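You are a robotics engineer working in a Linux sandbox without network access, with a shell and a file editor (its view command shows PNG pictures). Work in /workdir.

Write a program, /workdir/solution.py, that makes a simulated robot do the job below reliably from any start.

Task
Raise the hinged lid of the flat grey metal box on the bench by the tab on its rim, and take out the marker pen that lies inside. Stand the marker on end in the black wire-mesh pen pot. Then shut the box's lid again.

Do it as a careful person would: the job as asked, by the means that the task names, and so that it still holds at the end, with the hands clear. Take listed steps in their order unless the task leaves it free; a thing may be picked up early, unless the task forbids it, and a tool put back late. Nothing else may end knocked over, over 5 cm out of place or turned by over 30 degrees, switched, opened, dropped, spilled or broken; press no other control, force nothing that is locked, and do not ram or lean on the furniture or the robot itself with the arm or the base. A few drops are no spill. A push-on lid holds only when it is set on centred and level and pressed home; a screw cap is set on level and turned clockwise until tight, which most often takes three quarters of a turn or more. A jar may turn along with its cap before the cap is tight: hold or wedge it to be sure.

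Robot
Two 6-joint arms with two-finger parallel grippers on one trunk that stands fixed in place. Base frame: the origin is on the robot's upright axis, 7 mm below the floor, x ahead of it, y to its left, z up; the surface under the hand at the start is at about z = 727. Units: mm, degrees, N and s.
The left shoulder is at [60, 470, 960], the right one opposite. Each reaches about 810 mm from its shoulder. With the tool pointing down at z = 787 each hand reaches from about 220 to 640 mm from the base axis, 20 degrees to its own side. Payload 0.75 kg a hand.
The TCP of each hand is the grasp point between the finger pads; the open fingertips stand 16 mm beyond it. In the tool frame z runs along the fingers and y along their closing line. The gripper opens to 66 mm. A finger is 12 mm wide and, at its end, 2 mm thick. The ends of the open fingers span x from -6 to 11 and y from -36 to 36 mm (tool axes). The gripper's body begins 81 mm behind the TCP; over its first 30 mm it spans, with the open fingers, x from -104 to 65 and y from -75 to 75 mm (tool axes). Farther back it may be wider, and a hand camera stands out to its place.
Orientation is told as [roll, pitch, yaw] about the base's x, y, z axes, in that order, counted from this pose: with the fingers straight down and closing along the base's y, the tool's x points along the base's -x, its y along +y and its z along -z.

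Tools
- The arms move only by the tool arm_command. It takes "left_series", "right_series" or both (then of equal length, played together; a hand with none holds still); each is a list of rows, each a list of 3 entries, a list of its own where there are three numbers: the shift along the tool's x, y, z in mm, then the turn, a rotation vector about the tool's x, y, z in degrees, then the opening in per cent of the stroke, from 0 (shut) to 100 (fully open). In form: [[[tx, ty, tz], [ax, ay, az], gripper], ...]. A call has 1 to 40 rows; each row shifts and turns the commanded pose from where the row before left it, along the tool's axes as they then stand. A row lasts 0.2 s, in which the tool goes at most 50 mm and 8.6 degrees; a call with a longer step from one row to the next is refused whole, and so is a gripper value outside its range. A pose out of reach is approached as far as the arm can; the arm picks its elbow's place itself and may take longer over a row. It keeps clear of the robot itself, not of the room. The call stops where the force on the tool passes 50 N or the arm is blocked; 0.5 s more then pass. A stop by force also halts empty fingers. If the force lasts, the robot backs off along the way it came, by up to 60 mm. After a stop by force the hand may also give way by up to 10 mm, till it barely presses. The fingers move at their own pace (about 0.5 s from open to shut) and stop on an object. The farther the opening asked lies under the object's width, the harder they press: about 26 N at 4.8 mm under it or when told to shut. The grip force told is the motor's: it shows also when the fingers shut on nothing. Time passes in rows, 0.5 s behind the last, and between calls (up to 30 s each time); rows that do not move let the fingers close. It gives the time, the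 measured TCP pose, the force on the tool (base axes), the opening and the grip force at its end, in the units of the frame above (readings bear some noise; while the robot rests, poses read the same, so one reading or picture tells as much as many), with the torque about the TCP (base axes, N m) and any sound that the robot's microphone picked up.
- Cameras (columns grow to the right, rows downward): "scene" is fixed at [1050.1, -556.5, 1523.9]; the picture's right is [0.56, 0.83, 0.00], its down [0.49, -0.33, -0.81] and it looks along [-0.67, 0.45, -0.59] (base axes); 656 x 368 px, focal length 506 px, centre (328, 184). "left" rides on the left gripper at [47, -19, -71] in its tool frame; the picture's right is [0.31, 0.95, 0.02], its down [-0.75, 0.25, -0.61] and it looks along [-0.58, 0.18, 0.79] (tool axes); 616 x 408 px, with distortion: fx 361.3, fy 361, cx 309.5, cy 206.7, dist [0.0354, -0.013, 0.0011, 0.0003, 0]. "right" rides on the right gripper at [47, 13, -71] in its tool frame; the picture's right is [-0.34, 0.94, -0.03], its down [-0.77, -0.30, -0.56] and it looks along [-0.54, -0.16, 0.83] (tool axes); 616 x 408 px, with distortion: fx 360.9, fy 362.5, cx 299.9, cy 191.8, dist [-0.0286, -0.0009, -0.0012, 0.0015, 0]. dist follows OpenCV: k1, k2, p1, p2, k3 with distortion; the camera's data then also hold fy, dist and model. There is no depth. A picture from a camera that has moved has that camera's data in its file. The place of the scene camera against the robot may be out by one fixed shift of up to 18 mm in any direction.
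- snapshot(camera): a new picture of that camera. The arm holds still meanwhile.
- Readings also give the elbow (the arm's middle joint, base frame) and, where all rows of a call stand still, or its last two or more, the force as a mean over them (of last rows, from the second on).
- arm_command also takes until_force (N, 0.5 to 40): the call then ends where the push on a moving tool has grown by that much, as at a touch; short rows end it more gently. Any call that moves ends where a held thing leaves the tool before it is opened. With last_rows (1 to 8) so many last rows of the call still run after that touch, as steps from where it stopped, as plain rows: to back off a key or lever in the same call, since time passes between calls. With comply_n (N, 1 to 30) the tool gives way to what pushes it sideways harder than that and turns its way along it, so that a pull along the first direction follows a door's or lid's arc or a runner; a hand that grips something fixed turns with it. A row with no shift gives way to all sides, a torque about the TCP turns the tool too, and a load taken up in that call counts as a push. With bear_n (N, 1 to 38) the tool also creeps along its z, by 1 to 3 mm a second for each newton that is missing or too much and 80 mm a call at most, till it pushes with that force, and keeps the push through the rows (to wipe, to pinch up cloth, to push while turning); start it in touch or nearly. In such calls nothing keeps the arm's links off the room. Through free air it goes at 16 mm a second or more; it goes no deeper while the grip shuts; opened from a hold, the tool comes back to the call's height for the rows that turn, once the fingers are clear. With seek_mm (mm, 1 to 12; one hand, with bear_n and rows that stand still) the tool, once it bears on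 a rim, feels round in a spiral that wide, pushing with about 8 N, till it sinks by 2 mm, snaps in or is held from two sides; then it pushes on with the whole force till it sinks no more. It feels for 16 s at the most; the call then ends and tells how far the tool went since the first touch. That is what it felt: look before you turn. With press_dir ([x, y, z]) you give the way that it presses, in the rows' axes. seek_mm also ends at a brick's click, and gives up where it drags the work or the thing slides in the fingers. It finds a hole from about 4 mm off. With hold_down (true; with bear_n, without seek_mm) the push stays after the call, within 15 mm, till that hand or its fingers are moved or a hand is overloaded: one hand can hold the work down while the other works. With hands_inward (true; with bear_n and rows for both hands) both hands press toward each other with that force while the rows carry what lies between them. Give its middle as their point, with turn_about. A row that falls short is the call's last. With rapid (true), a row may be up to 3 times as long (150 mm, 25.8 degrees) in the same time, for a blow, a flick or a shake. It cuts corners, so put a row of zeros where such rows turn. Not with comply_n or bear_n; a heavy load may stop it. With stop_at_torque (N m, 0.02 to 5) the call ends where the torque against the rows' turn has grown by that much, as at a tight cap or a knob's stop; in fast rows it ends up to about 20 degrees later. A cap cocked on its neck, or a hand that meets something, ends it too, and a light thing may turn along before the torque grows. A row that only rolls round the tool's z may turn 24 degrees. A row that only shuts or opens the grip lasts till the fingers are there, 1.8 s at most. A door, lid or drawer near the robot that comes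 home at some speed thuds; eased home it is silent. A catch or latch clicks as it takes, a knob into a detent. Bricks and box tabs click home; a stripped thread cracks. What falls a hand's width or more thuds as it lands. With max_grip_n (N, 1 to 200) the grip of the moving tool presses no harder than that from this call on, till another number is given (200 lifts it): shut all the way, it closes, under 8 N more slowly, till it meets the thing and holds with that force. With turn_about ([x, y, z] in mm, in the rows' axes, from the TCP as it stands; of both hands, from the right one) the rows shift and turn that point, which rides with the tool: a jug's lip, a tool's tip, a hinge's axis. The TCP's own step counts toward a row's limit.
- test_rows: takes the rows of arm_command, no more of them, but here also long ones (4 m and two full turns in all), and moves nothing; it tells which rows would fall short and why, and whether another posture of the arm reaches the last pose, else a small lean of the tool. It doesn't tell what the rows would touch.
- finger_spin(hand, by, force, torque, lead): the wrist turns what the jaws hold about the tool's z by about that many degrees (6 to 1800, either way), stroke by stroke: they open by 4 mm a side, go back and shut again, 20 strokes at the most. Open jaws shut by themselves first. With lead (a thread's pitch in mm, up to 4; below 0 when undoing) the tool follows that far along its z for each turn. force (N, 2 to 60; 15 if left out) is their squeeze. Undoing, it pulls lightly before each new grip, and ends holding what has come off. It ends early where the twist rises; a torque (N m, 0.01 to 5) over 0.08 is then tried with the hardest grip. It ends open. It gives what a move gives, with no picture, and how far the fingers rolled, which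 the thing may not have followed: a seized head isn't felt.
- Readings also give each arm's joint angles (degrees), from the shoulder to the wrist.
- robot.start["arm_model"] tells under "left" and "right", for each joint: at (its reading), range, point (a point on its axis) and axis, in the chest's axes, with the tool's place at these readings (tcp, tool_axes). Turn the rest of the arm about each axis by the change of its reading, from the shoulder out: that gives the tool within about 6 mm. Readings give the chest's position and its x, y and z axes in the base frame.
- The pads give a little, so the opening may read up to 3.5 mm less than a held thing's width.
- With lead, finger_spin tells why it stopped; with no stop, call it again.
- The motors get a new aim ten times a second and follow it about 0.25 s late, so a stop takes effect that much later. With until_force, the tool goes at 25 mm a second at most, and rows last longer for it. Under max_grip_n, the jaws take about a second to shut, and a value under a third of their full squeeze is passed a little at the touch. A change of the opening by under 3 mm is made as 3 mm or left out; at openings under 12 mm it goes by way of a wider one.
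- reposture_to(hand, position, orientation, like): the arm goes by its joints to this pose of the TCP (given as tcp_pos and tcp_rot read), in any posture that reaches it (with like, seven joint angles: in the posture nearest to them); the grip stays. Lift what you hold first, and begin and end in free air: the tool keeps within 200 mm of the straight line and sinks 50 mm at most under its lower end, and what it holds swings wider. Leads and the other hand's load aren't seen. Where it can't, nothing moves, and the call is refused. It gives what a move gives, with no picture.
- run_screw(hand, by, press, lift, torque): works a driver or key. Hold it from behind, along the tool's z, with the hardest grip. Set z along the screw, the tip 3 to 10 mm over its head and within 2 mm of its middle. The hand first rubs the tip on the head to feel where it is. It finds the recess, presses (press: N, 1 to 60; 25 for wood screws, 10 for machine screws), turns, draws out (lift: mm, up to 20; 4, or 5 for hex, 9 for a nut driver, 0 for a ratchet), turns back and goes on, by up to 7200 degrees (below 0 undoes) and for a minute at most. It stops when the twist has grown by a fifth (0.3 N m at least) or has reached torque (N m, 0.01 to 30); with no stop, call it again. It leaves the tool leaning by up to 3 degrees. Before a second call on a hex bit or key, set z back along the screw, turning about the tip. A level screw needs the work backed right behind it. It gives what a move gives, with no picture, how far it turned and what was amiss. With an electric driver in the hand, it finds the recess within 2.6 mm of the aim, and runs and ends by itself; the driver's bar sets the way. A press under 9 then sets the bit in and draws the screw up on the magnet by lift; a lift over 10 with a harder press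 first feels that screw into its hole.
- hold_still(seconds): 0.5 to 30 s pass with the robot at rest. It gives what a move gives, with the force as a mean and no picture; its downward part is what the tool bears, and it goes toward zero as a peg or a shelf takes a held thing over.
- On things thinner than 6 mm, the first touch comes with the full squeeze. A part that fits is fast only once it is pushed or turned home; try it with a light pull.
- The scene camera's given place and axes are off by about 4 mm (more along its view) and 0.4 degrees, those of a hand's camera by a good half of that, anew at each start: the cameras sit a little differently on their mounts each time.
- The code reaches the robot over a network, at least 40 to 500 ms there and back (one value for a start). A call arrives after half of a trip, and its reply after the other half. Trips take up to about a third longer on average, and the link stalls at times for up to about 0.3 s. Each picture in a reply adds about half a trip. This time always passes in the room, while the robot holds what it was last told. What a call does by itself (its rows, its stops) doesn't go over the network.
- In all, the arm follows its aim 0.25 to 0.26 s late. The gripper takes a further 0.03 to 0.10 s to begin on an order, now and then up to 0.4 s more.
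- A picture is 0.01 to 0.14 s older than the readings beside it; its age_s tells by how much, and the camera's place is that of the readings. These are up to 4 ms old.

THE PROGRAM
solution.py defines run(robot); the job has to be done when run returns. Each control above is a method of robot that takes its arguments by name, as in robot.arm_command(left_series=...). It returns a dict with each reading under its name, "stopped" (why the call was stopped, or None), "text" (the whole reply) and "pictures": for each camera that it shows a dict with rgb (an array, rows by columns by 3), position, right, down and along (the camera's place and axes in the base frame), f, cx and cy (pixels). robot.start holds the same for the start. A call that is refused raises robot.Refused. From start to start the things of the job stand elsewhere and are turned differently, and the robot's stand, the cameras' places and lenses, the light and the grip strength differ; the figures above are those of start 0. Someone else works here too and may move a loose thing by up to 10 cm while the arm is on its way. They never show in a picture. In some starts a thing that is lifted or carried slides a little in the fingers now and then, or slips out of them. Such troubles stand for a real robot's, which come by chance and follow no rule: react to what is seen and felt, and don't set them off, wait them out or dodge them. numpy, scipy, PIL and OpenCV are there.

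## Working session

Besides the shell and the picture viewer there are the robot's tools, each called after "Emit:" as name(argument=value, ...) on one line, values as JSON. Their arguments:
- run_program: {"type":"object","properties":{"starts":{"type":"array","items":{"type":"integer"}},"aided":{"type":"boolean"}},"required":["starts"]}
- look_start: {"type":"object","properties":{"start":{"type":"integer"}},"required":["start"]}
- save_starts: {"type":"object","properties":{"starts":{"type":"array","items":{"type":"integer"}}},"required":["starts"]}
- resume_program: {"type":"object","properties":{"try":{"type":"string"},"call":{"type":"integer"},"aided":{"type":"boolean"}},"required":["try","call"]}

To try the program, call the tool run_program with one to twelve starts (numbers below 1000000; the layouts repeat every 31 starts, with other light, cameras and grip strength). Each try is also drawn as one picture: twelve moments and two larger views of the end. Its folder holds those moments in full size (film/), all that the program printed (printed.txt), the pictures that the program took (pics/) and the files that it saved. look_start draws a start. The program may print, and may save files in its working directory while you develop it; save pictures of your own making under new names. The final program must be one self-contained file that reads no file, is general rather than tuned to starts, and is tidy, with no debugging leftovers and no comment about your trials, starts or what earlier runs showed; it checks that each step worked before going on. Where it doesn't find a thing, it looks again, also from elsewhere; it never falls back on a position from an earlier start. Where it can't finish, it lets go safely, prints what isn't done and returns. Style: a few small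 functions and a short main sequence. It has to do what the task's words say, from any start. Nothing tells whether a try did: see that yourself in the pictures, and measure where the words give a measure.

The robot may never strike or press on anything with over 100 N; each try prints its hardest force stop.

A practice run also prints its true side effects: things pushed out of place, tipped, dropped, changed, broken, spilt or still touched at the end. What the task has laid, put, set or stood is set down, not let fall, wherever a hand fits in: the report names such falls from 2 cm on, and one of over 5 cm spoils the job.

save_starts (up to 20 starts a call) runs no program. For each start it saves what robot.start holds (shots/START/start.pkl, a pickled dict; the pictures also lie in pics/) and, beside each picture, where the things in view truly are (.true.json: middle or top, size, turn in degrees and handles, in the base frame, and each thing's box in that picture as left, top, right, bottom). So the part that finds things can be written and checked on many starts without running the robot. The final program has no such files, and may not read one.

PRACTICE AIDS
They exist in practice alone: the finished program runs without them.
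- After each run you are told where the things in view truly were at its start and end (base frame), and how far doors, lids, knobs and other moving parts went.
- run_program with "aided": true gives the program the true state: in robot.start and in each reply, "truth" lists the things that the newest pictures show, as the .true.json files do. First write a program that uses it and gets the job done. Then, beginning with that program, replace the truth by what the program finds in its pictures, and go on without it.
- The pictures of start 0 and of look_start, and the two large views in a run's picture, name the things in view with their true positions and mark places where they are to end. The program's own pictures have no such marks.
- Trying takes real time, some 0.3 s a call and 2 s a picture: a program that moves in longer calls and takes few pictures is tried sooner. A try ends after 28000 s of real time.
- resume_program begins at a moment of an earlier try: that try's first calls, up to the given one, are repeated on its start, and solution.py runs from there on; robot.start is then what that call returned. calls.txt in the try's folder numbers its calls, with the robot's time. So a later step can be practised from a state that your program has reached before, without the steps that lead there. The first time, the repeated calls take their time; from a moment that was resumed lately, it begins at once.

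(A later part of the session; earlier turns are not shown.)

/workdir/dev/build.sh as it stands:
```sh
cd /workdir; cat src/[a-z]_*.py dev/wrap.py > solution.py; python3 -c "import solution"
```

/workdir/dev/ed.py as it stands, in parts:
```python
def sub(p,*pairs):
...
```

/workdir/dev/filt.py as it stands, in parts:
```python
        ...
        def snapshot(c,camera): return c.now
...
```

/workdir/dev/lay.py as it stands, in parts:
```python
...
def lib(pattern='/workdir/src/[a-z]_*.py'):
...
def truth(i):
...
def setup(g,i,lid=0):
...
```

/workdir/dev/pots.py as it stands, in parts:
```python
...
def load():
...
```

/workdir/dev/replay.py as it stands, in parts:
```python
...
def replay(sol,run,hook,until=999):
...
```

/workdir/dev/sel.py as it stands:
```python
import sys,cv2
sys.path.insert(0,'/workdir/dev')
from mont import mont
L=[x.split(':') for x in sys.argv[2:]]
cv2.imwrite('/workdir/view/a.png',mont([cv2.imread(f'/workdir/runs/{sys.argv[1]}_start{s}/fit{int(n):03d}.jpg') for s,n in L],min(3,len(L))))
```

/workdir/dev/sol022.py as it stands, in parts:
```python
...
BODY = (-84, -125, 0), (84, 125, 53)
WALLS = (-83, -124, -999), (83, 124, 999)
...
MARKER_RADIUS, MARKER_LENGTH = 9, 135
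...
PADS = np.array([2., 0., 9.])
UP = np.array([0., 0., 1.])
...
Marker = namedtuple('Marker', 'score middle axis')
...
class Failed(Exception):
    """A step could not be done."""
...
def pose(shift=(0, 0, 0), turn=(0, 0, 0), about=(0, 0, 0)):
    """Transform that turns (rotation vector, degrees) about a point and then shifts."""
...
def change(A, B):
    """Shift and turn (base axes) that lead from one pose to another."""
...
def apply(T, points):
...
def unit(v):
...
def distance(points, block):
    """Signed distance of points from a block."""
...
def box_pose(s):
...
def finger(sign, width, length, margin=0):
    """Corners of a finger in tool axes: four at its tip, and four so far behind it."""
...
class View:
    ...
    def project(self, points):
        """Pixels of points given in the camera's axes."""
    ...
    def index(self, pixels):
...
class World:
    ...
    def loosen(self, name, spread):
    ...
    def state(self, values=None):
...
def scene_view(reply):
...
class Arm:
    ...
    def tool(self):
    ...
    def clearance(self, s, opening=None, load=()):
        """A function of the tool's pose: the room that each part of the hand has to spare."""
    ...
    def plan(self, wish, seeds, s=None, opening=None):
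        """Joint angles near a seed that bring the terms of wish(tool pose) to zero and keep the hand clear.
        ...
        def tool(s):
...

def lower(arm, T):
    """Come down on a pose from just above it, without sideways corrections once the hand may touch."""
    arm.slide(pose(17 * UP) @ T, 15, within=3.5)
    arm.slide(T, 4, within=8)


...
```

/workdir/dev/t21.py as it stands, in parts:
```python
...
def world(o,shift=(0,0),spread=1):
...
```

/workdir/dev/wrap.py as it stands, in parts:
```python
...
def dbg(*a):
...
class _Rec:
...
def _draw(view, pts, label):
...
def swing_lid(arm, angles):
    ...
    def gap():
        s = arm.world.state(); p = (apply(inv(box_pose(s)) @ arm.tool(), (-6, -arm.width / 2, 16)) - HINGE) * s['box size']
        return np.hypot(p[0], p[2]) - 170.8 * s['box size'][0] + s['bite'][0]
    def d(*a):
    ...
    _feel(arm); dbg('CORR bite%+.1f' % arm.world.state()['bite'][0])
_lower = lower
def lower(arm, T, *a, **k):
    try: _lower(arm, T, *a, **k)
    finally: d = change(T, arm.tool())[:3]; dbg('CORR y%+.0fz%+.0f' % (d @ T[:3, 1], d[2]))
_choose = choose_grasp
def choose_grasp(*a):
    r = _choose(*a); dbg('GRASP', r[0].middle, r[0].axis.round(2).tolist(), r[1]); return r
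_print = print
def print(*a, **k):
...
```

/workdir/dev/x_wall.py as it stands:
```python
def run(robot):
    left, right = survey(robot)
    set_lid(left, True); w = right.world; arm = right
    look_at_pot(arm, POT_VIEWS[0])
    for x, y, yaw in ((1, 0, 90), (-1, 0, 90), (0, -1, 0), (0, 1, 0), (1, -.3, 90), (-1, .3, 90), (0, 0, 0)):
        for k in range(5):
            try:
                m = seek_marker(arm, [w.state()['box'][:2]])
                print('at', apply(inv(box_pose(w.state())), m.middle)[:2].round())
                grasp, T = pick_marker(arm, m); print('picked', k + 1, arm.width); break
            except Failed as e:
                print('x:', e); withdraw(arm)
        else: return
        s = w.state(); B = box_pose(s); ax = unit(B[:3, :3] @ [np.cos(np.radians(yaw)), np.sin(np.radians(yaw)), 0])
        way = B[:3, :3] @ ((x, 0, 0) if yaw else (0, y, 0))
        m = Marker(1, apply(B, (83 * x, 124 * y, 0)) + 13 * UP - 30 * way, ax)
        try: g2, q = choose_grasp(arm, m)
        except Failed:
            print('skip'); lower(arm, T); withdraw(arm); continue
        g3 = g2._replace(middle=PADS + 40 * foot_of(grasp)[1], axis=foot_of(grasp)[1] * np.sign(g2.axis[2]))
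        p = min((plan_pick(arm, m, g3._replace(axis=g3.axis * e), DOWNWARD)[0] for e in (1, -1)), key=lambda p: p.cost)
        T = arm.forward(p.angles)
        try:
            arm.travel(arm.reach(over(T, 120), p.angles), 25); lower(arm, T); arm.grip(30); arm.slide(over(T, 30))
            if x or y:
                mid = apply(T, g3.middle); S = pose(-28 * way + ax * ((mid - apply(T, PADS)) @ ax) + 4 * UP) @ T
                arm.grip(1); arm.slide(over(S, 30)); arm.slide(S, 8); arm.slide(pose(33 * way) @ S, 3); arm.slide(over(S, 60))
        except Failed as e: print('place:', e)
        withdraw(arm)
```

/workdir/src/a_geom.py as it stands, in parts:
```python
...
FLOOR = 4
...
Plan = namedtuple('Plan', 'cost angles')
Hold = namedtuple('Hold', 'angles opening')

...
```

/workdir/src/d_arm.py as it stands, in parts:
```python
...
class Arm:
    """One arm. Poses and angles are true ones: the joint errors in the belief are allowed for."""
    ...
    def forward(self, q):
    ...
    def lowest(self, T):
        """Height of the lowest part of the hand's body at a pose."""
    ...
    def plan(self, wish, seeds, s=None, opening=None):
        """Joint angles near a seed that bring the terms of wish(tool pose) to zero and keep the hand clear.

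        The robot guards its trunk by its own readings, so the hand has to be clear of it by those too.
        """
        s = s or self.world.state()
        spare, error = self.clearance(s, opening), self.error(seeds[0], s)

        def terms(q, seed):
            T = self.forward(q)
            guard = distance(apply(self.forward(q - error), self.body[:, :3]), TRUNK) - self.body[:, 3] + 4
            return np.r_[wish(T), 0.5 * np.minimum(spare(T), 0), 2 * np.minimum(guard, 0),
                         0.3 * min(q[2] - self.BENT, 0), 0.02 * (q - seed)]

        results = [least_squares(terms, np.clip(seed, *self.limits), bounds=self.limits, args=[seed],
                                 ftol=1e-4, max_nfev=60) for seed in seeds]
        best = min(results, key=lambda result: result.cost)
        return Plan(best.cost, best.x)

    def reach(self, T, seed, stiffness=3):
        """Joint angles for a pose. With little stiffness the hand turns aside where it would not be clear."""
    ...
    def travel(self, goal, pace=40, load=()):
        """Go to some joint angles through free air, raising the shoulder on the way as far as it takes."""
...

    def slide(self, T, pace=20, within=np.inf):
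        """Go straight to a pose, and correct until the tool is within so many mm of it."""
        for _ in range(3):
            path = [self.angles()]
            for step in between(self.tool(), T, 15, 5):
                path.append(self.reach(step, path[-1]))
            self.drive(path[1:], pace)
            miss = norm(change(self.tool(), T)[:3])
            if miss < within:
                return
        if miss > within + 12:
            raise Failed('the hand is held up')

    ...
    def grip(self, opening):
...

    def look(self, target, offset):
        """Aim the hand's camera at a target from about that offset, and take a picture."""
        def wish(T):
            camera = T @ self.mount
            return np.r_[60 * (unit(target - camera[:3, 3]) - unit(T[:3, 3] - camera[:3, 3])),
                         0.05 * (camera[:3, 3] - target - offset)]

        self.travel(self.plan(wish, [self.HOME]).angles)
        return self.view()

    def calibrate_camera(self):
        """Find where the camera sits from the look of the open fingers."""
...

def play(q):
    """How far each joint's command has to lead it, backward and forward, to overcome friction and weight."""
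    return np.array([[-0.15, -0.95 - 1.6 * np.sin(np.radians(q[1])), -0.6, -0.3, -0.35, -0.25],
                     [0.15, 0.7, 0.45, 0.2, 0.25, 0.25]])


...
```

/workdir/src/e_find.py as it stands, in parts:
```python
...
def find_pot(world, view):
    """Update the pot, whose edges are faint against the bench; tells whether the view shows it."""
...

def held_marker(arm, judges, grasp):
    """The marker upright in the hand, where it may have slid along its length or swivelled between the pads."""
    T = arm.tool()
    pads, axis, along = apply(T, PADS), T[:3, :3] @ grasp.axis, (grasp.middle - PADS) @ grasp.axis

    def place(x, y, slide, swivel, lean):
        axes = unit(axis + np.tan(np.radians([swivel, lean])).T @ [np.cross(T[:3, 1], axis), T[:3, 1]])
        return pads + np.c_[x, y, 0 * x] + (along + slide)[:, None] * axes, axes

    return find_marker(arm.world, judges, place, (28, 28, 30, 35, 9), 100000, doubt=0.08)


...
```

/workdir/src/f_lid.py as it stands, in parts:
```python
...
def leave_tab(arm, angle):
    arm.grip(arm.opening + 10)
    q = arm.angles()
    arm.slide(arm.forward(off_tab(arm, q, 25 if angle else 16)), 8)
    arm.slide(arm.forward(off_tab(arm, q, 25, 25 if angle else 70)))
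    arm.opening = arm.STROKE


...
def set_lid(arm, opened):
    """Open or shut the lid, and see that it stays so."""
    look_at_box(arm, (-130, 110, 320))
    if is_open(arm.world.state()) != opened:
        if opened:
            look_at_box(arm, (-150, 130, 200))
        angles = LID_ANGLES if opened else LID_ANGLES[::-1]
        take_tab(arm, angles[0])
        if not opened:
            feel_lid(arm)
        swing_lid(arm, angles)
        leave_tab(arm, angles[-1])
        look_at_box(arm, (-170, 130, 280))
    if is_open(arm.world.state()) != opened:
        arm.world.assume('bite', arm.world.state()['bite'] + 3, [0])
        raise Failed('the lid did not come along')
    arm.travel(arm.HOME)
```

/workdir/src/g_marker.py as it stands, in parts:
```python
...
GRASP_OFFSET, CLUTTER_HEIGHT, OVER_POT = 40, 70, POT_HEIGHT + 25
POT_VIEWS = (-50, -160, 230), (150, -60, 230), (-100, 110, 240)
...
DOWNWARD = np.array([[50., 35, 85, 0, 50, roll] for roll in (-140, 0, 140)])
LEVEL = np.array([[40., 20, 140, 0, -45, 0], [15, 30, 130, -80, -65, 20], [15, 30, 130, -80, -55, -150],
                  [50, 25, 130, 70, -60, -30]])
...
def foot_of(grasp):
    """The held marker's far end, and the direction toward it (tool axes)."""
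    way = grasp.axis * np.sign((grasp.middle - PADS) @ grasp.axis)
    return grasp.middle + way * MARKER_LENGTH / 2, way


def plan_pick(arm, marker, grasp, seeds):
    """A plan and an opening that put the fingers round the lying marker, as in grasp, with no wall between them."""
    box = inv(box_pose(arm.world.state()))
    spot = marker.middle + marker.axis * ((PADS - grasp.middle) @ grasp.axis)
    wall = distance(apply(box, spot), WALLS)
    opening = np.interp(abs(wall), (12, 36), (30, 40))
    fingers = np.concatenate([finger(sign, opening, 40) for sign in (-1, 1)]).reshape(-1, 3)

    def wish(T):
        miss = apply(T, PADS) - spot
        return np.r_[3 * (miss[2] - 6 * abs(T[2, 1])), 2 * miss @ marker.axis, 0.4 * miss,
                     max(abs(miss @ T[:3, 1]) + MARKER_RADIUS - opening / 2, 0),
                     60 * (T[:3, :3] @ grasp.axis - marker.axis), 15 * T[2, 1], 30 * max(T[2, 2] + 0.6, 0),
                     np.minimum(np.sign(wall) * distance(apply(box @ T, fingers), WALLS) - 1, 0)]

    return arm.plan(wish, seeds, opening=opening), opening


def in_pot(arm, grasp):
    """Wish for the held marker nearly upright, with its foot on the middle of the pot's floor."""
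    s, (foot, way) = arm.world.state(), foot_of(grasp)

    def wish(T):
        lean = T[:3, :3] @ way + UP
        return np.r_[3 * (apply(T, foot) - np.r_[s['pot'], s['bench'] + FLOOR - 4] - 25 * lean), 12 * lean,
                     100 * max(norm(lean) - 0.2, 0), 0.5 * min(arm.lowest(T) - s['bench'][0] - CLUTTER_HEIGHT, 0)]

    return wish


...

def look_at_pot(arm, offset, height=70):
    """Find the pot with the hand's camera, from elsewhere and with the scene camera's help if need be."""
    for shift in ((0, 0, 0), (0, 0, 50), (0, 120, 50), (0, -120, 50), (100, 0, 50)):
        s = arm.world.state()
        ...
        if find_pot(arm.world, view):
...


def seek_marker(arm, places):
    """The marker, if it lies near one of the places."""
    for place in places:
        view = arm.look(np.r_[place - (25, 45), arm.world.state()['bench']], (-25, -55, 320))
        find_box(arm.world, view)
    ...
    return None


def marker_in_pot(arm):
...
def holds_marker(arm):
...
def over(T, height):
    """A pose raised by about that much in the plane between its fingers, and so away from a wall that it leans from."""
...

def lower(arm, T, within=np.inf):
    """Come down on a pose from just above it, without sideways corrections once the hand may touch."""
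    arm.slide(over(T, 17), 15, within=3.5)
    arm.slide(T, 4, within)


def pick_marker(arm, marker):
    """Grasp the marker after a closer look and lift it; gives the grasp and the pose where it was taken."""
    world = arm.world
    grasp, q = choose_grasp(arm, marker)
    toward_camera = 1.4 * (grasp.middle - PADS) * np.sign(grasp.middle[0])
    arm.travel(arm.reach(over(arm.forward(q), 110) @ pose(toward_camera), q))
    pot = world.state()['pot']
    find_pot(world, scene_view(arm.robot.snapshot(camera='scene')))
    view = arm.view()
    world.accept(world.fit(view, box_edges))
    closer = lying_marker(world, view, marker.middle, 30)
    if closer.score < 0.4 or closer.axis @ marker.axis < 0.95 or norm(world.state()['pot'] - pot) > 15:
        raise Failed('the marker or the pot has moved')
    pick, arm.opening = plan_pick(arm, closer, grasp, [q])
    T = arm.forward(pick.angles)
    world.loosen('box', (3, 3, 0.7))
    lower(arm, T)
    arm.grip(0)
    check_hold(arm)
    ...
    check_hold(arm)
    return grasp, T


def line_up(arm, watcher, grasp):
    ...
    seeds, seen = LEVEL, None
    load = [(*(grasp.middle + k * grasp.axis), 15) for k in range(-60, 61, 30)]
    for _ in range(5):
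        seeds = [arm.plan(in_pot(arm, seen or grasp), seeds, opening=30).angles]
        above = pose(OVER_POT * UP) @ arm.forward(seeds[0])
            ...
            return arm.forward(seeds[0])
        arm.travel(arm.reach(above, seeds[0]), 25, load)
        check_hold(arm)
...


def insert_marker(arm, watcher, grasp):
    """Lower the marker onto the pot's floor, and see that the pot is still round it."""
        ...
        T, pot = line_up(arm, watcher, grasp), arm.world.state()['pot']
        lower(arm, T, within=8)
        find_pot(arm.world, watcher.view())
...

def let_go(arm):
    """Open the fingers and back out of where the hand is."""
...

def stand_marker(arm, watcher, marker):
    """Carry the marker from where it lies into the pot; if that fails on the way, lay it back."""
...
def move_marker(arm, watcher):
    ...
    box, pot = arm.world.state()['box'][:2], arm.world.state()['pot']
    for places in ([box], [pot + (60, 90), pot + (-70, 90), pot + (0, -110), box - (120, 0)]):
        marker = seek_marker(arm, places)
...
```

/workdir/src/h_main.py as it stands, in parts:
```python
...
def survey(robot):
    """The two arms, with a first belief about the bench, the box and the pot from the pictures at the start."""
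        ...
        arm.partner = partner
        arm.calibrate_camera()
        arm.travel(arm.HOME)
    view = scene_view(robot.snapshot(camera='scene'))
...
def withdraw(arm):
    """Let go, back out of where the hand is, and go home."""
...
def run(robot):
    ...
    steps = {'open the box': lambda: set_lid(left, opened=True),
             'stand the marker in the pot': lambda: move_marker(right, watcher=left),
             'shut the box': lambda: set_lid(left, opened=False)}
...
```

```bash
cd /workdir/dev && cat ../src/[a-z]_*.py x_wall.py wrap.py > sol023.py && grep GRASP ../runs/023_start23/dbg.txt | tail -5; cat > t39.py <<'EOF'
from replay import *
def hook(g,A,n,name,kw,r):
    if n in (134,135,149,162,175,190):
        R=A['right']; w=R.world; s=w.state(); T=R.tool(); c=R.clearance(s)(T); B=g['box_pose'](s); k=s['box size'][0]
        print(n,'body',c[:16].round().astype(int).tolist(),'fing',c[16:].reshape(2,5,4).min(2).round().astype(int).tolist(),'tips',(k*g['apply'](np.linalg.inv(B)@T,[(2,-R.width/2,16),(2,R.width/2,16)])).round().tolist(),'roll',T[2,1].round(2),'half',round(84*k),round(125*k))
replay('sol023.py','023_start23',hook,191)
EOF
python3 t39.py | grep -v "^at\|^x:\|^pick"; ls ../runs/023_start23/film
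```

```text
GRASP [36.6  0.  29. ] [-0.87, -0.0, -0.5] [  62.3   63.    55.6  -38.8   62.1 -107.1]
GRASP [32.6  0.  34.7] [-0.77, -0.0, -0.64] [ 64.5  63.   60.2 -50.4  61.3 -97.7]
GRASP [32.6  0.  34.7] [-0.77, -0.0, -0.64] [ 64.5  63.   60.3 -50.6  61.8 -98. ]
GRASP [36.6  0.  29. ] [-0.87, -0.0, -0.5] [  62.4   63.    56.1  -39.9   64.  -107.2]
GRASP [36.6  0.  29. ] [-0.87, -0.0, -0.5] [  62.3   63.    56.6  -41.    64.9 -108.9]
134 body [21, 28, 35, 42, 49, 32, 38, 45, 51, 58, 51, 65, 62, 103, 133, 65] fing [[12, 19, 22, 3, -2], [10, 4, -3, -1, 15]] tips [[-23.0, -69.0, 16.0], [-25.0, -101.0, 22.0]] roll 0.19 half 77 115
135 body [21, 28, 34, 41, 48, 32, 38, 44, 50, 57, 50, 65, 61, 103, 131, 64] fing [[12, 19, 22, 2, -1], [13, 6, 0, -1, 14]] tips [[-24.0, -83.0, 19.0], [-24.0, -83.0, 19.0]] roll 0.18 half 77 115
149 body [28, 38, 48, 59, 69, 33, 45, 56, 67, 78, 46, 79, 74, 114, 99, 83] fing [[31, 32, 15, -6, 12], [10, 4, 11, 17, 31]] tips [[-26.0, -70.0, 36.0], [-26.0, -100.0, 47.0]] roll 0.34 half 77 115
162 body [26, 37, 47, 59, 70, 32, 43, 55, 67, 79, 46, 78, 73, 113, 99, 83] fing [[31, 33, 16, -6, 11], [9, 4, 11, 17, 31]] tips [[-25.0, -71.0, 36.0], [-26.0, -101.0, 47.0]] roll 0.35 half 77 115
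175 body [24, 34, 44, 54, 64, 32, 42, 52, 63, 73, 54, 74, 70, 110, 121, 76] fing [[23, 28, 19, -2, 7], [10, 4, 4, 11, 26]] tips [[-25.0, -72.0, 27.0], [-25.0, -100.0, 36.0]] roll 0.3 half 77 115
190 body [14, 25, 36, 47, 58, 24, 35, 46, 57, 68, 53, 64, 62, 101, 133, 67] fing [[15, 20, 25, 5, -4], [4, -1, -3, 5, 19]] tips [[-20.0, -78.0, 19.0], [-20.0, -106.0, 28.0]] roll 0.32 half 77 114
00_0s.png
01_20s.png
02_47s.png
03_96s.png
04_115s.png
05_148s.png
06_188s.png
07_231s.png
08_282s.png
09_366s.png
10_431s.png
11_516s.png
```

```bash
cd /workdir/dev && python3 - <<'EOF'
from ed import sub
sub('g_marker.py',
('''    fingers = np.concatenate([finger(sign, opening, 40) for sign in (-1, 1)]).reshape(-1, 3)

    def wish(T):
        miss = apply(T, PADS) - spot
''','''    fingers = np.concatenate([np.linspace(*finger(sign, opening, 80), 9) for sign in (-1, 1)])[:, 1::2].reshape(-1, 3)

    def wish(T):
        miss, points = apply(T, PADS) - spot, apply(box @ T, fingers)
        spare = np.maximum(np.sign(wall) * distance(points, WALLS), points[:, 2] - BODY[1][2])
'''),
('''                     max(abs(miss @ T[:3, 1]) + MARKER_RADIUS - opening / 2, 0),
                     60 * (T[:3, :3] @ grasp.axis - marker.axis), 15 * T[2, 1], 30 * max(T[2, 2] + 0.6, 0),
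                     np.minimum(np.sign(wall) * distance(apply(box @ T, fingers), WALLS) - 1, 0)]
''','''                     max(abs(miss @ T[:3, 1]) + MARKER_RADIUS - opening / 2, 0), np.minimum(spare - 1, 0),
                     60 * (T[:3, :3] @ grasp.axis - marker.axis), 15 * T[2, 1], 30 * max(T[2, 2] + 0.6, 0)]
'''),
('''    pot = world.state()['pot']
    find_pot(world, scene_view(arm.robot.snapshot(camera='scene')))
    view = arm.view()
''','''    view = arm.view()
'''),
(''' or norm(world.state()['pot'] - pot) > 15:
        raise Failed('the marker or the pot has moved')''',''':
        raise Failed('the marker has moved')'''),
('''    world.loosen('box', (3, 3, 0.7))
    lower(arm, T)
''','''    arm.slide(over(T, 17), 15, within=3.5)
    if not still_lies(world, arm.view(), closer):
        raise Failed('the marker is not under the fingers')
    world.loosen('box', (4, 4, 1))
    arm.slide(T, 4)
'''),
("def lower(arm, T, within=np.inf):","def lower(arm, T):"),("    arm.slide(T, 4, within)\n","    arm.slide(T, 4, within=8)\n"),
("lower(arm, T, within=8)","lower(arm, T)"),
("view = arm.look(np.r_[place - (25, 45), arm.world.state()['bench']], (-25, -55, 320))","view = arm.look(np.r_[place, arm.world.state()['bench']], (-50, -100, 330), aim=(14, 0, 0))"),
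('''    for places in ([box], [pot + (60, 90), pot + (-70, 90), pot + (0, -110), box - (120, 0)]):''',
'''    on_bench = [pot + (60, 90), pot + (-70, 90), pot + (0, -110), box - (120, 0)]
    for places in (box + [(0, 0), (-20, 60), (20, -50)], on_bench):'''),
)
sub('d_arm.py',('''    def look(self, target, offset):
        """Aim the hand's camera at a target from about that offset, and take a picture."""''','''    def look(self, target, offset, aim=(0, 0, 0)):
        """Take a picture of a target from about that offset, with the target in line with a point of the tool."""'''),
("unit(T[:3, 3] - camera[:3, 3])","unit(apply(T, aim) - camera[:3, 3])"))
sub('e_find.py',('''def held_marker(''','''def still_lies(world, view, marker):
    """Whether both white and dark show along the line where the marker was; a part of it in view will do."""
    line = marker.middle + np.outer(np.linspace(-0.54, 0.54, 70) * MARKER_LENGTH, marker.axis)
    y, x = view.index(view.project(apply(inv(view.camera(world.state())), line)))
    tones = view.tone[y, x].mean(1)[view.free[y, x] > 0]
    return len(tones) < 20 or np.ptp(tones) > 0.55


def held_marker('''))
sub('dev/wrap.py',("_choose = choose_grasp","""_still = still_lies
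def still_lies(world, view, m):
    P = view.project(apply(inv(view.camera(world.state())), m.middle + np.outer(np.linspace(-0.54, 0.54, 70) * MARKER_LENGTH, m.axis))); y, x = view.index(P); t = view.tone[y, x].mean(1)[view.free[y, x] > 0]
    _draw(view, zip(P, view.free[y, x]), 'still %.2f' % np.ptp(t)); dbg('CORR #%d:%d/%.2f' % (_N[0], len(t), np.ptp(t))); return _still(world, view, m)
_slide = Arm.slide
def _slide2(arm, T, pace=20, *a, **k):
    try: _slide(arm, T, pace, *a, **k)
    finally:
        if pace == 4: d = change(T, arm.tool())[:3]; dbg('CORR y%+.0fz%+.0f' % (d @ T[:3, 1], d[2]))
Arm.slide = _slide2
_choose = choose_grasp"""),
("_lower = lower\ndef lower(arm, T, *a, **k):\n    try: _lower(arm, T, *a, **k)\n    finally: d = change(T, arm.tool())[:3]; dbg('CORR y%+.0fz%+.0f' % (d @ T[:3, 1], d[2]))\n",""))
sub('dev/x_wall.py',("[w.state()['box'][:2]]","w.state()['box'][:2] + [(0, 0), (-20, 60), (20, -50)]"),("pose(33 * way)","pose(42 * way)"),("print('at'","dbg('PRINT at'"),("print('picked'","dbg('PRINT picked'"),("print('x:'","dbg('PRINT x:'"))
EOF
(OMP_NUM_THREADS=1 python3 t35.py 23 > /tmp/a0 & OMP_NUM_THREADS=1 python3 t35.py 4 > /tmp/a1; wait); cat /tmp/a0 /tmp/a1 | tr -s ' '
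```

```text
0 0 90 [ 45. 63. 55. 31. 45. 114.] ax [0.87 0. 0.5 ] op 40 cost 0 roll 1 clr 3 tips z 0.0 1.0 across [-20. 20.]
-72 0 90 [ 45. 63. 55. 39. 57. -62.] ax [-0.87 0. 0.5 ] op 30 cost 64 roll 16 clr -3 tips z -1.0 7.0 across [26. -3.]
72 0 90 [ 49. 63. 56. -13. 27. 143.] ax [0.94 0. 0.34] op 30 cost 39 roll 29 clr -4 tips z -3.0 12.0 across [-19. 7.]
-64 0 90 [ 45. 63. 55. 37. 56. -61.] ax [-0.87 0. 0.5 ] op 33 cost 31 roll 15 clr -3 tips z -2.0 7.0 across [24. -8.]
55 0 90 [ 46. 62. 59. 19. 27. 115.] ax [0.87 0. 0.5 ] op 37 cost 19 roll 19 clr -2 tips z -4.0 9.0 across [-22. 13.]
45 0 90 [ 46. 62. 59. 21. 29. 113.] ax [0.87 0. 0.5 ] op 40 cost 12 roll 17 clr -1 tips z -4.0 9.0 across [-20. 18.]
-72.25974025974025 50 90 the marker lies out of reach
72 -50 90 [ 46. 59. 60. -3. 33. -45.] ax [-0.94 0. 0.34] op 30 cost 51 roll -21 clr -4 tips z 9.0 -2.0 across [ 5. -23.]
0 113.25974025974025 0 the marker lies out of reach
0 -113 0 [ 60. 63. 52. -27. 67. 66.] ax [-0.94 0. 0.34] op 30 cost 57 roll -14 clr -3 tips z 6.0 -1.0 across [ 4. -25.]
0 50 30 [ 58. 63. 55. -6. 31. -147.] ax [0.87 0. 0.5 ] op 40 cost 15 roll -12 clr -5 tips z 6.0 -3.0 across [-14. 25.]
0 0 0 [ 56. 63. 51. 1. 46. -125.] ax [0.98 0. 0.17] op 40 cost 13 roll -17 clr -3 tips z 9.0 -3.0 across [-18. 20.]
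0 0 90 [ 54. 58. 57. 15. 49. -44.] ax [-0.94 0. 0.34] op 40 cost 0 roll -0 clr 1 tips z 1.0 1.0 across [ 20. -20.]
-73 0 90 [ 52. 62. 52. 34. 68. -47.] ax [-0.94 0. 0.34] op 30 cost 38 roll 25 clr -4 tips z -3.0 10.0 across [21. -6.]
73 0 90 [ 56. 58. 60. -17. 33. -27.] ax [-0.94 0. 0.34] op 30 cost 41 roll -25 clr -5 tips z 11.0 -3.0 across [ 6. -21.]
-64 0 90 [ 54. 59. 57. 28. 60. -47.] ax [-0.94 0. 0.34] op 33 cost 17 roll 16 clr -3 tips z -2.0 7.0 across [23. -8.]
55 0 90 [ 55. 58. 59. -5. 37. -34.] ax [-0.94 0. 0.34] op 37 cost 15 roll -18 clr -3 tips z 9.0 -3.0 across [ 15. -20.]
45 0 90 [ 55. 58. 58. -0. 40. -37.] ax [-0.94 0. 0.34] op 40 cost 9 roll -14 clr -2 tips z 7.0 -3.0 across [ 18. -21.]
-73 50 90 [ 53. 63. 57. 56. 52. -62.] ax [-0.77 0. 0.64] op 30 cost 53 roll 26 clr -4 tips z -3.0 11.0 across [24. -3.]
73 -50 90 [ 55. 54. 66. -22. 41. 158.] ax [0.98 0. 0.17] op 30 cost 50 roll 24 clr -8 tips z -2.0 11.0 across [-21. 6.]
0 114.24513618677042 0 the marker lies out of reach
0 -114 0 [ 64. 63. 47. -17. 83. -113.] ax [0.98 0. 0.17] op 30 cost 46 roll 18 clr -4 tips z -1.0 8.0 across [-23. 6.]
0 50 30 [ 63. 62. 50. 1. 43. -144.] ax [0.94 0. 0.34] op 40 cost 10 roll -15 clr -3 tips z 8.0 -3.0 across [-21. 18.]
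0 0 0 [ 68. 63. 48. -20. 56. -101.] ax [0.94 0. 0.34] op 40 cost 8 roll -7 clr -4 tips z 4.0 -1.0 across [-19. 21.]
```

```bash
cd /workdir/dev && cat > t40.py <<'EOF'
from lay import *
__import__('cv2').setNumThreads(1)
g=lib(); globals().update(g)
far=sorted(range(31),key=lambda i:-norm(truth(i)['box'][:2]-(60,-470)))[:10]
for i in far[int(sys.argv[1])::2]:
  w,L,R=setup(g,i,105); s=w.state(); k=s['box size'][0]; out=[]
  for x,y in ((-60,45),(0,50),(60,45),(-65,0),(65,0)):
    B=box_pose(s); m=Marker(1,apply(B,(x,y,0))+13*UP,unit(B[:3,1]))
    try: grasp,q=choose_grasp(R,m)
    except Failed as e: out.append('OUT'); continue
    p,op=plan_pick(R,m,grasp,[q]); st=R.plan(in_pot(R,grasp),LEVEL,opening=30)
    out.append('%.0f+%.0f(s%.0f,q%.0f,%.0f)'%(p.cost,st.cost,np.degrees(np.arcsin(foot_of(grasp)[1][0])),q[1],q[2]))
  print(i,s['box'],round(norm(s['box'][:2]-(60,-470))),*out)
EOF
(OMP_NUM_THREADS=1 python3 t40.py 0 > /tmp/a0 & OMP_NUM_THREADS=1 python3 t40.py 1 > /tmp/a1; wait); cat /tmp/a0 /tmp/a1 | tr -s ' '; python3 -c "
import pickle;print(pickle.load(open('/workdir/shots/0/start.pkl','rb'))['arm_model']['right']['range'])"
```

```text
24 [435. 130. -12.] 708 OUT OUT OUT 41+0(s60,q63,52) 38+0(s60,q63,55)
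9 [440. 95. 9.] 681 117+3(s-50,q63,55) 29+4(s-60,q63,54) OUT 58+0(s60,q63,52) 39+0(s60,q63,58)
15 [421. 71. -4.] 650 21+0(s60,q63,53) 3+0(s60,q63,53) 27+0(s60,q63,55) 21+1(s70,q61,55) 23+1(s70,q58,62)
20 [424. 68. -6.] 650 19+0(s60,q63,55) 0+0(s60,q63,54) 23+0(s60,q61,59) 22+0(s70,q61,57) 23+0(s70,q58,63)
18 [457. 42. 12.] 648 26+4(s-60,q63,51) 8+0(s70,q63,49) 39+4(s-60,q63,57) 23+0(s70,q63,49) 24+0(s70,q63,52)
22 [368. 146. 10.] 689 OUT 42+0(s50,q63,58) OUT 42+3(s-50,q63,57) 40+0(s60,q63,56)
23 [457. 69. 2.] 669 69+3(s-50,q63,58) 10+0(s60,q63,56) 92+0(s50,q63,65) 33+4(s-60,q63,55) 28+0(s70,q63,55)
5 [382. 95. 8.] 650 30+0(s60,q63,54) 1+0(s60,q63,54) 25+0(s60,q63,57) 23+0(s70,q63,52) 23+0(s70,q60,59)
4 [389. 90. 0.] 649 16+0(s-60,q62,53) 7+1(s70,q63,48) 21+0(s-60,q62,55) 19+8(s-70,q59,56) 24+8(s-70,q58,59)
8 [430. 59. -17.] 646 20+0(s70,q63,51) 4+0(s60,q62,56) 30+0(s70,q63,54) 19+3(s80,q63,50) 22+3(s80,q62,52)
[[-175.0, 175.0], [-104.0, 70.0], [0.0, 0.0], [2.0, 178.0], [-175.0, 175.0], [-105.0, 126.0], [-175.0, 175.0]]
```

```bash
cd /workdir && python3 - <<'EOF'
t=open('src/g_marker.py').read()
a=t.index('def in_pot(arm, grasp):'); b=t.index('def look_at_pot(')
t=t[:a]+'''def plan_lay(arm, grasp):
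    """A plan for the held marker lying lengthwise in the box, a little to the right of its middle."""
    box = box_pose(arm.world.state())
    places = [Marker(1, apply(box, (0, -15, FLOOR + MARKER_RADIUS)), end * unit(box[:3, 1])) for end in (1, -1)]
    return cheapest(plan_pick(arm, place, grasp)[0] for place in places)


def plan_stand(arm, grasp, seeds=LEVEL):
    """A plan for the held marker nearly upright, with its foot on the middle of the pot's floor."""
    s, (foot, way) = arm.world.state(), foot_of(grasp)

    def wish(T):
        lean = T[:3, :3] @ way + UP
        return np.r_[3 * (apply(T, foot) - np.r_[s['pot'], s['bench'] + FLOOR - 4] - 25 * lean), 12 * lean,
                     100 * max(norm(lean) - 0.2, 0), 0.5 * min(arm.lowest(T) - s['bench'][0] - CLUTTER_HEIGHT, 0)]

    return arm.plan(wish, seeds, opening=30)


def choose_grasp(arm, marker, plan_put):
    """The grasp (the marker in tool axes) that suits both picking up and putting down, with the angles for picking."""
    choices = []
    for slant in np.radians([50, 60, 70, 80, 90, -50, -60, -70]):
        way = np.array([np.sin(slant), 0, np.cos(slant)])
        grasps = [Marker(1, PADS + GRASP_OFFSET * way, end * way) for end in (1, -1)]
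        put = plan_put(arm, grasps[0])
        for grasp in grasps:
            pick, _ = plan_pick(arm, marker, grasp)
            choices.append(Choice(pick.cost + put.cost + 6 * (slant < 0), grasp, pick.angles))
    return cheapest(choices)


'''+t[b:]
a=t.index('def stand_marker(')
t=t[:a]+'''def lay_marker(arm, grasp):
    """Lay the held marker down in the box, and go home."""
    q = plan_lay(arm, grasp).angles
    arm.travel(arm.reach(over(arm.forward(q), 120), q), 25, as_load(grasp))
    lower(arm, arm.forward(q))
    let_go(arm)
    arm.go_home()


def stand_marker(arm, watcher, grasp):
    """Stand the held marker in the pot; if that fails on the way, lay it back in the box."""
    try:
        insert_marker(arm, watcher, grasp)
    except Failed:
        if holds_marker(arm):
            watcher.go_home()
            arm.slide(pose(100 * UP) @ arm.tool())
            lay_marker(arm, grasp)
        raise
    let_go(arm)
    watcher.go_home()


def fetch_marker(arm, helper, marker):
    """Pick the marker up and give the grasp. If it lies out of good reach, the other hand first brings it nearer."""
    choice = choose_grasp(arm, marker, plan_stand)
    if choice.cost > 50 and (other := choose_grasp(helper, marker, plan_lay)).cost < choice.cost - 10:
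        arm.go_home()
        lay_marker(helper, pick_marker(helper, marker, other))
        marker = seek_marker(arm, in_box=True)
        if not marker:
            raise Failed('the marker is not where it was laid')
        choice = choose_grasp(arm, marker, plan_stand)
    return pick_marker(arm, marker, choice)


def move_marker(arm, helper):
    """Get the marker into the pot, from the box or from where it fell, and see that it stands there."""
    look_at_pot(arm, POT_VIEWS[0])
    for in_box in (True, False):
        marker = seek_marker(arm, in_box)
        if marker:
            stand_marker(arm, helper, fetch_marker(arm, helper, marker))
        if marker_in_pot(arm):
            return arm.go_home()
    raise Failed('the marker is not in the pot')


'''
open('src/g_marker.py','w').write(t)
import sys; sys.path.insert(0,'dev')
from ed import sub
sub('g_marker.py',
("def plan_pick(arm, marker, grasp, seeds):","def plan_pick(arm, marker, grasp, seeds=DOWNWARD):"),
('''def seek_marker(arm, places):
    """The marker, if it lies near one of the places."""
    for place in places:
''','''def seek_marker(arm, in_box):
    """The lying marker, if looks into the box, or else at the bench around the box and the pot, show it."""
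    box, pot = arm.world.state()['box'][:2], arm.world.state()['pot']
    around = [*(pot + [(60, 90), (-70, 90), (0, -110)]), *(box + [(-130, 0), (0, -170)])]
    for place in box + [(0, 0), (-20, 60), (20, -50)] if in_box else around:
'''),
('''def pick_marker(arm, marker):
    """Grasp the marker after a closer look and lift it; gives the grasp and the pose where it was taken."""
    world = arm.world
    grasp, q = choose_grasp(arm, marker)
''','''def pick_marker(arm, marker, choice):
    """Come down on the marker, looking on the way, grip it and lift it; gives the grasp as it turned out."""
    world, (cost, grasp, q) = arm.world, choice
    if cost > 150:
        raise Failed('the marker lies out of reach')
'''),
("    return grasp, T\n","    return grasp\n"),
("    load = [(*(grasp.middle + k * grasp.axis), 15) for k in range(-60, 61, 30)]\n",""),
("seeds = [arm.plan(in_pot(arm, seen or grasp), seeds, opening=30).angles]","seeds = [plan_stand(arm, seen or grasp, seeds).angles]"),
("25, load)","25, as_load(grasp))"),
('''def plan_pick(''','''def as_load(grasp):
    """Balls (tool axes and radius) that take in the held marker."""
    return [(*(grasp.middle + along * grasp.axis), 15) for along in range(-60, 61, 30)]


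def plan_pick('''),
)
sub('a_geom.py',("Hold = namedtuple","Choice = namedtuple('Choice', 'cost grasp angles')\nHold = namedtuple"))
sub('d_arm.py',("        best = min(results, key=lambda result: result.cost)\n","        best = cheapest(results)\n"),
('''    def slide(self''','''    def go_home(self):
        self.opening = self.STROKE
        self.travel(self.HOME)

    def slide(self'''),
('''def play(q):''','''def cheapest(options):
    return min(options, key=lambda option: option.cost)


def play(q):'''))
sub('f_lid.py',("    arm.travel(arm.HOME)","    arm.go_home()"))
sub('h_main.py',("        arm.calibrate_camera()\n        arm.travel(arm.HOME)","        arm.calibrate_camera()\n        arm.go_home()"),("        arm.opening = arm.STROKE\n        arm.travel(arm.HOME)","        arm.go_home()"),("watcher=left","helper=left"))
sub('dev/wrap.py',("dbg('GRASP', r[0].middle, r[0].axis.round(2).tolist(), r[1]); return r","dbg('GRASP', r[1].middle, r[1].axis.round(2).tolist(), r[2]); dbg('CORR _%s%.0f$%.0f' % (a[0].side[0], np.degrees(np.arcsin(foot_of(r[1])[1][0].clip(-1, 1))), r[0])); return r"))
EOF
cat > dev/x_wall.py <<'EOF'

def run(robot):
    left, right = survey(robot)
    set_lid(left, True); w = right.world
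    look_at_pot(right, POT_VIEWS[0])
    far = w.state()['box'][1] > 80
    for x, y, yaw in ((-1, .35, 90), (1, .35, 90), (0, 1, 0), (0, 0, 0), (0, 0, 90)) if far else ((1, 0, 90), (-1, 0, 90), (1, -.3, 90), (-1, .3, 90), (0, -1, 0), (0, 1, 0), (0, 0, 90)):
        for k in range(5):
            try:
                m = seek_marker(right, True)
                dbg('PRINT at', apply(inv(box_pose(w.state())), m.middle)[:2].round())
                grasp = fetch_marker(right, left, m); dbg('PRINT picked', k + 1, right.width); break
            except Failed as e:
                dbg('PRINT x:', e); withdraw(left); withdraw(right)
        else: return
        s = w.state(); B = box_pose(s); ax = unit(B[:3, :3] @ [np.cos(np.radians(yaw)), np.sin(np.radians(yaw)), 0])
        way = B[:3, :3] @ ((x, 0, 0) if yaw else (0, y, 0))
        m = Marker(1, apply(B, (83 * x, 124 * y, 0)) + 13 * UP - 28 * way, ax)
        put = lambda arm, g: cheapest(plan_pick(arm, m._replace(axis=ax * e), g)[0] for e in (1, -1))
        arm = right
        try:
            if far:
                lay_marker(right, grasp); m0 = seek_marker(right, True); right.go_home(); arm = left
                grasp = pick_marker(left, m0, choose_grasp(left, m0, put))
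            p = put(arm, grasp); T = arm.forward(p.angles); dbg('PRINT put', round(p.cost))
            if p.cost > 80: lay_marker(arm, grasp); continue
            arm.travel(arm.reach(over(T, 120), p.angles), 25); lower(arm, T); arm.grip(30); arm.slide(over(T, 30))
            if x or y:
                mid = apply(T, grasp.middle); S = pose(-25 * way + ax * ((mid - apply(T, PADS)) @ ax) + 3 * UP) @ T
                arm.grip(1); arm.slide(over(S, 30)); arm.slide(S, 8); arm.slide(pose(34 * way) @ S, 3, 5); arm.slide(over(S, 60))
        except Failed as e: dbg('PRINT place:', e)
        withdraw(arm)
EOF
cat src/[a-z]_*.py dev/x_wall.py dev/wrap.py > solution.py; python3 -c "import solution"; cp solution.py dev/sol024.py
```

```text
(no output)
```

Emit:
run_program(starts=[24,26], aided=true)

```text
start 24: the program ran to its end; ended at 1007 s after 338 calls; force stops 0; side effects: none; picture: runs/024_start24/film.png
truly, at the start (base frame, mm): cash box lid middle [431.0, 131.0, 802.0], turned to -0.0 degrees (shut 0.0, open 105.0); pen pot middle [363.0, -229.0, 776.0], turned 18.0 degrees; cash box middle [435.0, 130.0, 753.0], turned -102.0 degrees; orange clasp middle [468.0, -290.0, 770.0], turned to -0.0 degrees (shut 0.0, open 80.0); orange carrying handle middle [534.0, -289.0, 797.0], turned to -0.0 degrees (shut 0.0, open 95.0); craft case lid middle [523.0, -289.0, 786.0], turned to -0.0 degrees (shut 0.0, open 112.0); craft case middle [521.0, -289.0, 753.0], turned -90.0 degrees; card trimming middle [616.0, -212.0, 729.0], turned 71.0 degrees; card trimming middle [633.0, -199.0, 729.0], turned 36.0 degrees
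truly, at the end (base frame, mm): cash box lid middle [588.0, 94.0, 863.0], turned to 105.0 degrees (shut 0.0, open 105.0); marker pen middle [454.0, 121.0, 741.0], turned -105.0 degrees; orange clasp middle [468.0, -290.0, 770.0], turned to -0.0 degrees (shut 0.0, open 80.0); orange carrying handle middle [534.0, -289.0, 797.0], turned to -0.0 degrees (shut 0.0, open 95.0); pen pot middle [363.0, -229.0, 776.0], turned 18.0 degrees; craft case lid middle [523.0, -289.0, 786.0], turned to -0.0 degrees (shut 0.0, open 112.0)
truly, parts that move: cash box lid turns from 0 (shut) to 105 (open) degrees: -0 at the start, -0 to 105 on the way, 105 at the end; orange clasp turns from 0 (shut) to 80 (open) degrees: -0 at the start, -0 to -0 on the way, -0 at the end; orange carrying handle turns from 0 (shut) to 95 (open) degrees: -0 at the start, -0 to -0 on the way, -0 at the end; craft case lid turns from 0 (shut) to 112 (open) degrees: -0 at the start, -0 to -0 on the way, -0 at the end

start 26: the program ran to its end; ended at 790 s after 256 calls; force stops 0; side effects: none; picture: runs/024_start26/film.png
truly, at the start (base frame, mm): cash box lid middle [411.0, -30.0, 788.0], turned to -0.0 degrees (shut 0.0, open 105.0); pen pot top [303.0, -194.0, 720.0], turned 100.0 degrees; pen pot middle [303.0, -194.0, 765.0], turned 100.0 degrees; orange clasp middle [360.0, -466.0, 759.0], turned to -0.0 degrees (shut 0.0, open 80.0); orange carrying handle middle [422.0, -490.0, 786.0], turned to -0.0 degrees (shut 0.0, open 95.0); craft case lid middle [412.0, -486.0, 775.0], turned to -0.0 degrees (shut 0.0, open 112.0); cash box middle [414.0, -31.0, 742.0], turned -101.0 degrees; card trimming middle [527.0, -354.0, 718.0], turned 60.0 degrees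; beige film offcut middle [513.0, -377.0, 716.0], its own corners [[506.0, -363.0, 716.0], [507.0, -392.0, 716.0], [520.0, -392.0, 716.0], [519.0, -362.0, 716.0]], 100% lying open; card trimming middle [546.0, -344.0, 719.0], turned 25.0 degrees; pink film offcut middle [513.0, -409.0, 716.0], its own corners [[508.0, -401.0, 716.0], [508.0, -418.0, 716.0], [519.0, -417.0, 716.0], [518.0, -400.0, 716.0]], 100% lying open; craft case middle [410.0, -485.0, 742.0], turned -112.0 degrees; card trimming middle [539.0, -380.0, 718.0], turned -26.0 degrees; card trimming middle [553.0, -368.0, 718.0], turned -57.0 degrees; green film offcut middle [553.0, -375.0, 717.0], its own corners [[538.0, -355.0, 717.0], [542.0, -397.0, 716.0], [569.0, -396.0, 719.0], [564.0, -352.0, 716.0]], 100% lying open; cream film offcut middle [516.0, -430.0, 721.0], its own corners [[529.0, -433.0, 719.0], [510.0, -420.0, 721.0], [509.0, -425.0, 728.0], [527.0, -437.0, 726.0]], 86% lying open
truly, at the end (base frame, mm): cash box lid middle [552.0, -58.0, 846.0], turned to 105.0 degrees (shut 0.0, open 105.0); marker pen middle [416.0, -141.0, 730.0], turned 168.0 degrees; pen pot top [303.0, -194.0, 720.0], turned 100.0 degrees; orange carrying handle middle [422.0, -490.0, 786.0], turned to -0.0 degrees (shut 0.0, open 95.0); craft case lid middle [412.0, -486.0, 775.0], turned to -0.0 degrees (shut 0.0, open 112.0); orange clasp middle [360.0, -466.0, 759.0], turned to -0.0 degrees (shut 0.0, open 80.0); craft case middle [410.0, -485.0, 742.0], turned -112.0 degrees; pen pot middle [303.0, -194.0, 765.0], turned 100.0 degrees
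truly, parts that move: cash box lid turns from 0 (shut) to 105 (open) degrees: -0 at the start, -0 to 105 on the way, 105 at the end; orange clasp turns from 0 (shut) to 80 (open) degrees: -0 at the start, -0 to -0 on the way, -0 at the end; orange carrying handle turns from 0 (shut) to 95 (open) degrees: -0 at the start, -0 to -0 on the way, -0 at the end; craft case lid turns from 0 (shut) to 112 (open) degrees: -0 at the start, -0 to -0 on the way, -0 at the end
```

```bash
cd /workdir && sh dev/brief.sh '024*' | tr -d '\n' | sed 's/  PRINT at/\n at/g; s/PRINT //g; s/==/\n==/g' | tr -s ' '
```

```text
== 024_start24B(-0,519,112) P[363,-229,776] b75 p77 b79 b87 b79 b63 B(19.2,522,111) M[437,130,740],-102,0 b71 c+1.6 B(40.1,527,110) M[442,129,740],-103,0 b50 c+0.1 B(67.3,527,109) b75 c+0.1 r-2-4 B(105,527,109) b77 p61 b78 #15L85 
 at [0. 1.] c_r50$1 b64 #17L73 c#18:46/1.67 cy+3z+4 picked 1 18.8 cy+1z+4 B(105,531,110) M[442,116,740],-103,0 b79 #20L86 c_l90$8 b95 #22L59 c#23:31/1.69 cy-2z+1 put 10 cy+1z+1 M[384,182,739],-102,54 b81 #25L75 
 at [-75. 40.] c_r-50$458 c_l80$39 b95 #27L64 c#28:32/1.63 cy-2z+6 cy-2z+6 M[442,110,739],-103,54 b82 #30L87 c_r60$1 b69 #32L84 c#33:41/1.89 cy+1z+4 picked 1 17.1 cy+3z+4 B(105,532,110) M[445,119,739],-101,54 b82 #35L86 c_l90$12 b97 #37L53 c#38:31/1.75 cy+2z+1 put 11 cy-2z+1 B(105,531,110) M[522,153,740],-102,18 b82 #40L71 
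 at [71. 41.] c_r50$1400 c_l80$27 b68 #42L62 c#43:30/2.01 cy-3z+5 cy-2z+7 B(105,532,110) M[444,106,740],-101,36 b82 #45L86 c_r60$4 b63 #47L85 c#48:41/1.92 cy+3z+4 picked 1 16.6 cy+2z+3 B(105,533,110) M[446,120,740],-103,36 b82 #50L85 c_l80$7 b97 #52L70 c#53:31/1.59 cy-1z+2 put 6 cy-0z+2 B(105,538,107) M[478,238,740],-15,36 b77 #55L62 
 at [-44. 118.] c_r80$1899 c_l60$30 b66 #57L38 the marker has moved b78 #59L62 
 at [-44. 118.] c_r80$1897 c_l60$30 b73 #61L39 the marker has moved b81 #63L63 
 at [ -4. 118.] c_r-70$2411 c_l80$61 b99 #65L54 c#66:30/1.94 cy-0z+6 cy-3z+7 M[449,104,741],-102,54 b81 #68L87 c_r60$9 b63 #70L85 c#71:41/1.86 cy+2z+4 picked 3 16.6 cy+3z+3 B(105,539,108) M[453,118,741],-104,54 b81 #73L86 c_l90$0 b97 #75L51 c#76:30/1.75 cy-1z+1 put 0 cy+1z+1 B(105,540,108) M[462,124,741],-15,54 b83 #78L77 
 at [ 6. -2.] c_r80$182 c_l70$2 b93 #80L56 c#81:34/1.31 cy+2z+4 cy-2z+4 B(105,543,106) M[454,104,741],-104,72 b82 #83L88 c_r60$5 b64 #85L85 c#86:43/1.86 cy+3z+5 picked 1 16.6 cy+2z+4 B(105,542,106) M[456,120,741],-104,72 b82 #88L87 c_l90$0 b95 #90L60 c#91:30/1.74 cy-2z+1 put 0 cy+2z+1
== 024_start26B(-0,495,-47) P[303,-194,765] b61 p76 b73 b84 b79 b63 B(19.1,495,-47) M[414,-31,729],-101,0 b64 c+1.8 B(40.5,500,-50) M[419,-33,729],-101,0 b57 c+1.0 B(68.1,500,-50) b77 c+0.7 r0-5 B(105,502,-51) M[421,-34,729],-102,0 b72 p66 b74 #15L84 
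 at [1. 0.] c_r70$1 b88 #17L77 M[375,-61,728],-108,36 c#18:34/1.15 cy+1z+1 the marker is not in the fingers B(105,510,-49) M[385,-63,729],-107,18 b75 #20L77 
 at [-40. -38.] c_r80$14 b89 #22L59 c#23:33/2.07 cy-0z+4 picked 2 19.0 put 12 cy+2z+5 M[494,-37,729],-98,18 b75 #25L79 
 at [70. 10.] c_r70$42 b65 #27L74 c#28:33/1.70 cy+3z+5 picked 1 18.5 put 13 cy+1z+8 B(105,513,-45) M[365,-8,728],-100,54 b75 #30L82 
 at [-75. 13.] c_r70$49 b91 #32L67 c#33:36/1.74 cy-1z+4 picked 1 16.7 put 25 cy+5z+6 B(105,507,-53) M[487,-78,728],-101,54 b79 #35L80 
 at [ 73. -29.] c_r80$45 b74 #37L54 c#38:31/1.66 cy+2z+7 <137 right row 3 (right hand): the held thing left the tool; the commanded pose i> the marker is not in the fingers B(105,508,-52) M[488,-78,728],-101,54 b77 #40L79 
 at [ 72. -29.] c_r80$44 b73 #42L54 c#43:33/1.65 cy+3z+4 picked 2 16.8 put 8 cy+1z+6 B(105,511,-52) M[373,22,728],-101,54 b73 #45L71 
 at [-71. 54.] c_r70$32 b95 #47L81 c#48:36/1.81 cy+0z+5 picked 1 16.4 put 12 cy-0z+7 B(105,511,-51) M[416,-141,730],168,36 b77 #50L41 b77 #52L19 b62 #54L74 
 at [ 2. -110.] c_r80$28 b89 #56L35 the marker has moved b78 #58L41 b76 #60L18 b61 #62L75 
 at [ 2. -110.] c_r80$29 b81 #64L37 the marker has moved b75 #66L28 b75 #68L20 b62 #70L76 
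 at [ 2. -109.] c_r80$28 b81 #72L40 the marker has moved b74 #74L28 b76 #76L20 b63 #78L75 
 at [ 2. -109.] c_r80$29 b94 #80L37 the marker has moved b77 #82L38 b77 #84L19 b63 #86L76 
 at [ 2. -109.] c_r80$28 b82 #88L37 the marker has moved 
```

```bash
cd /workdir && python3 dev/sel.py 024 26:18 26:23 24:81 26:56 24:57 26:50
```

```text
(no output)
```

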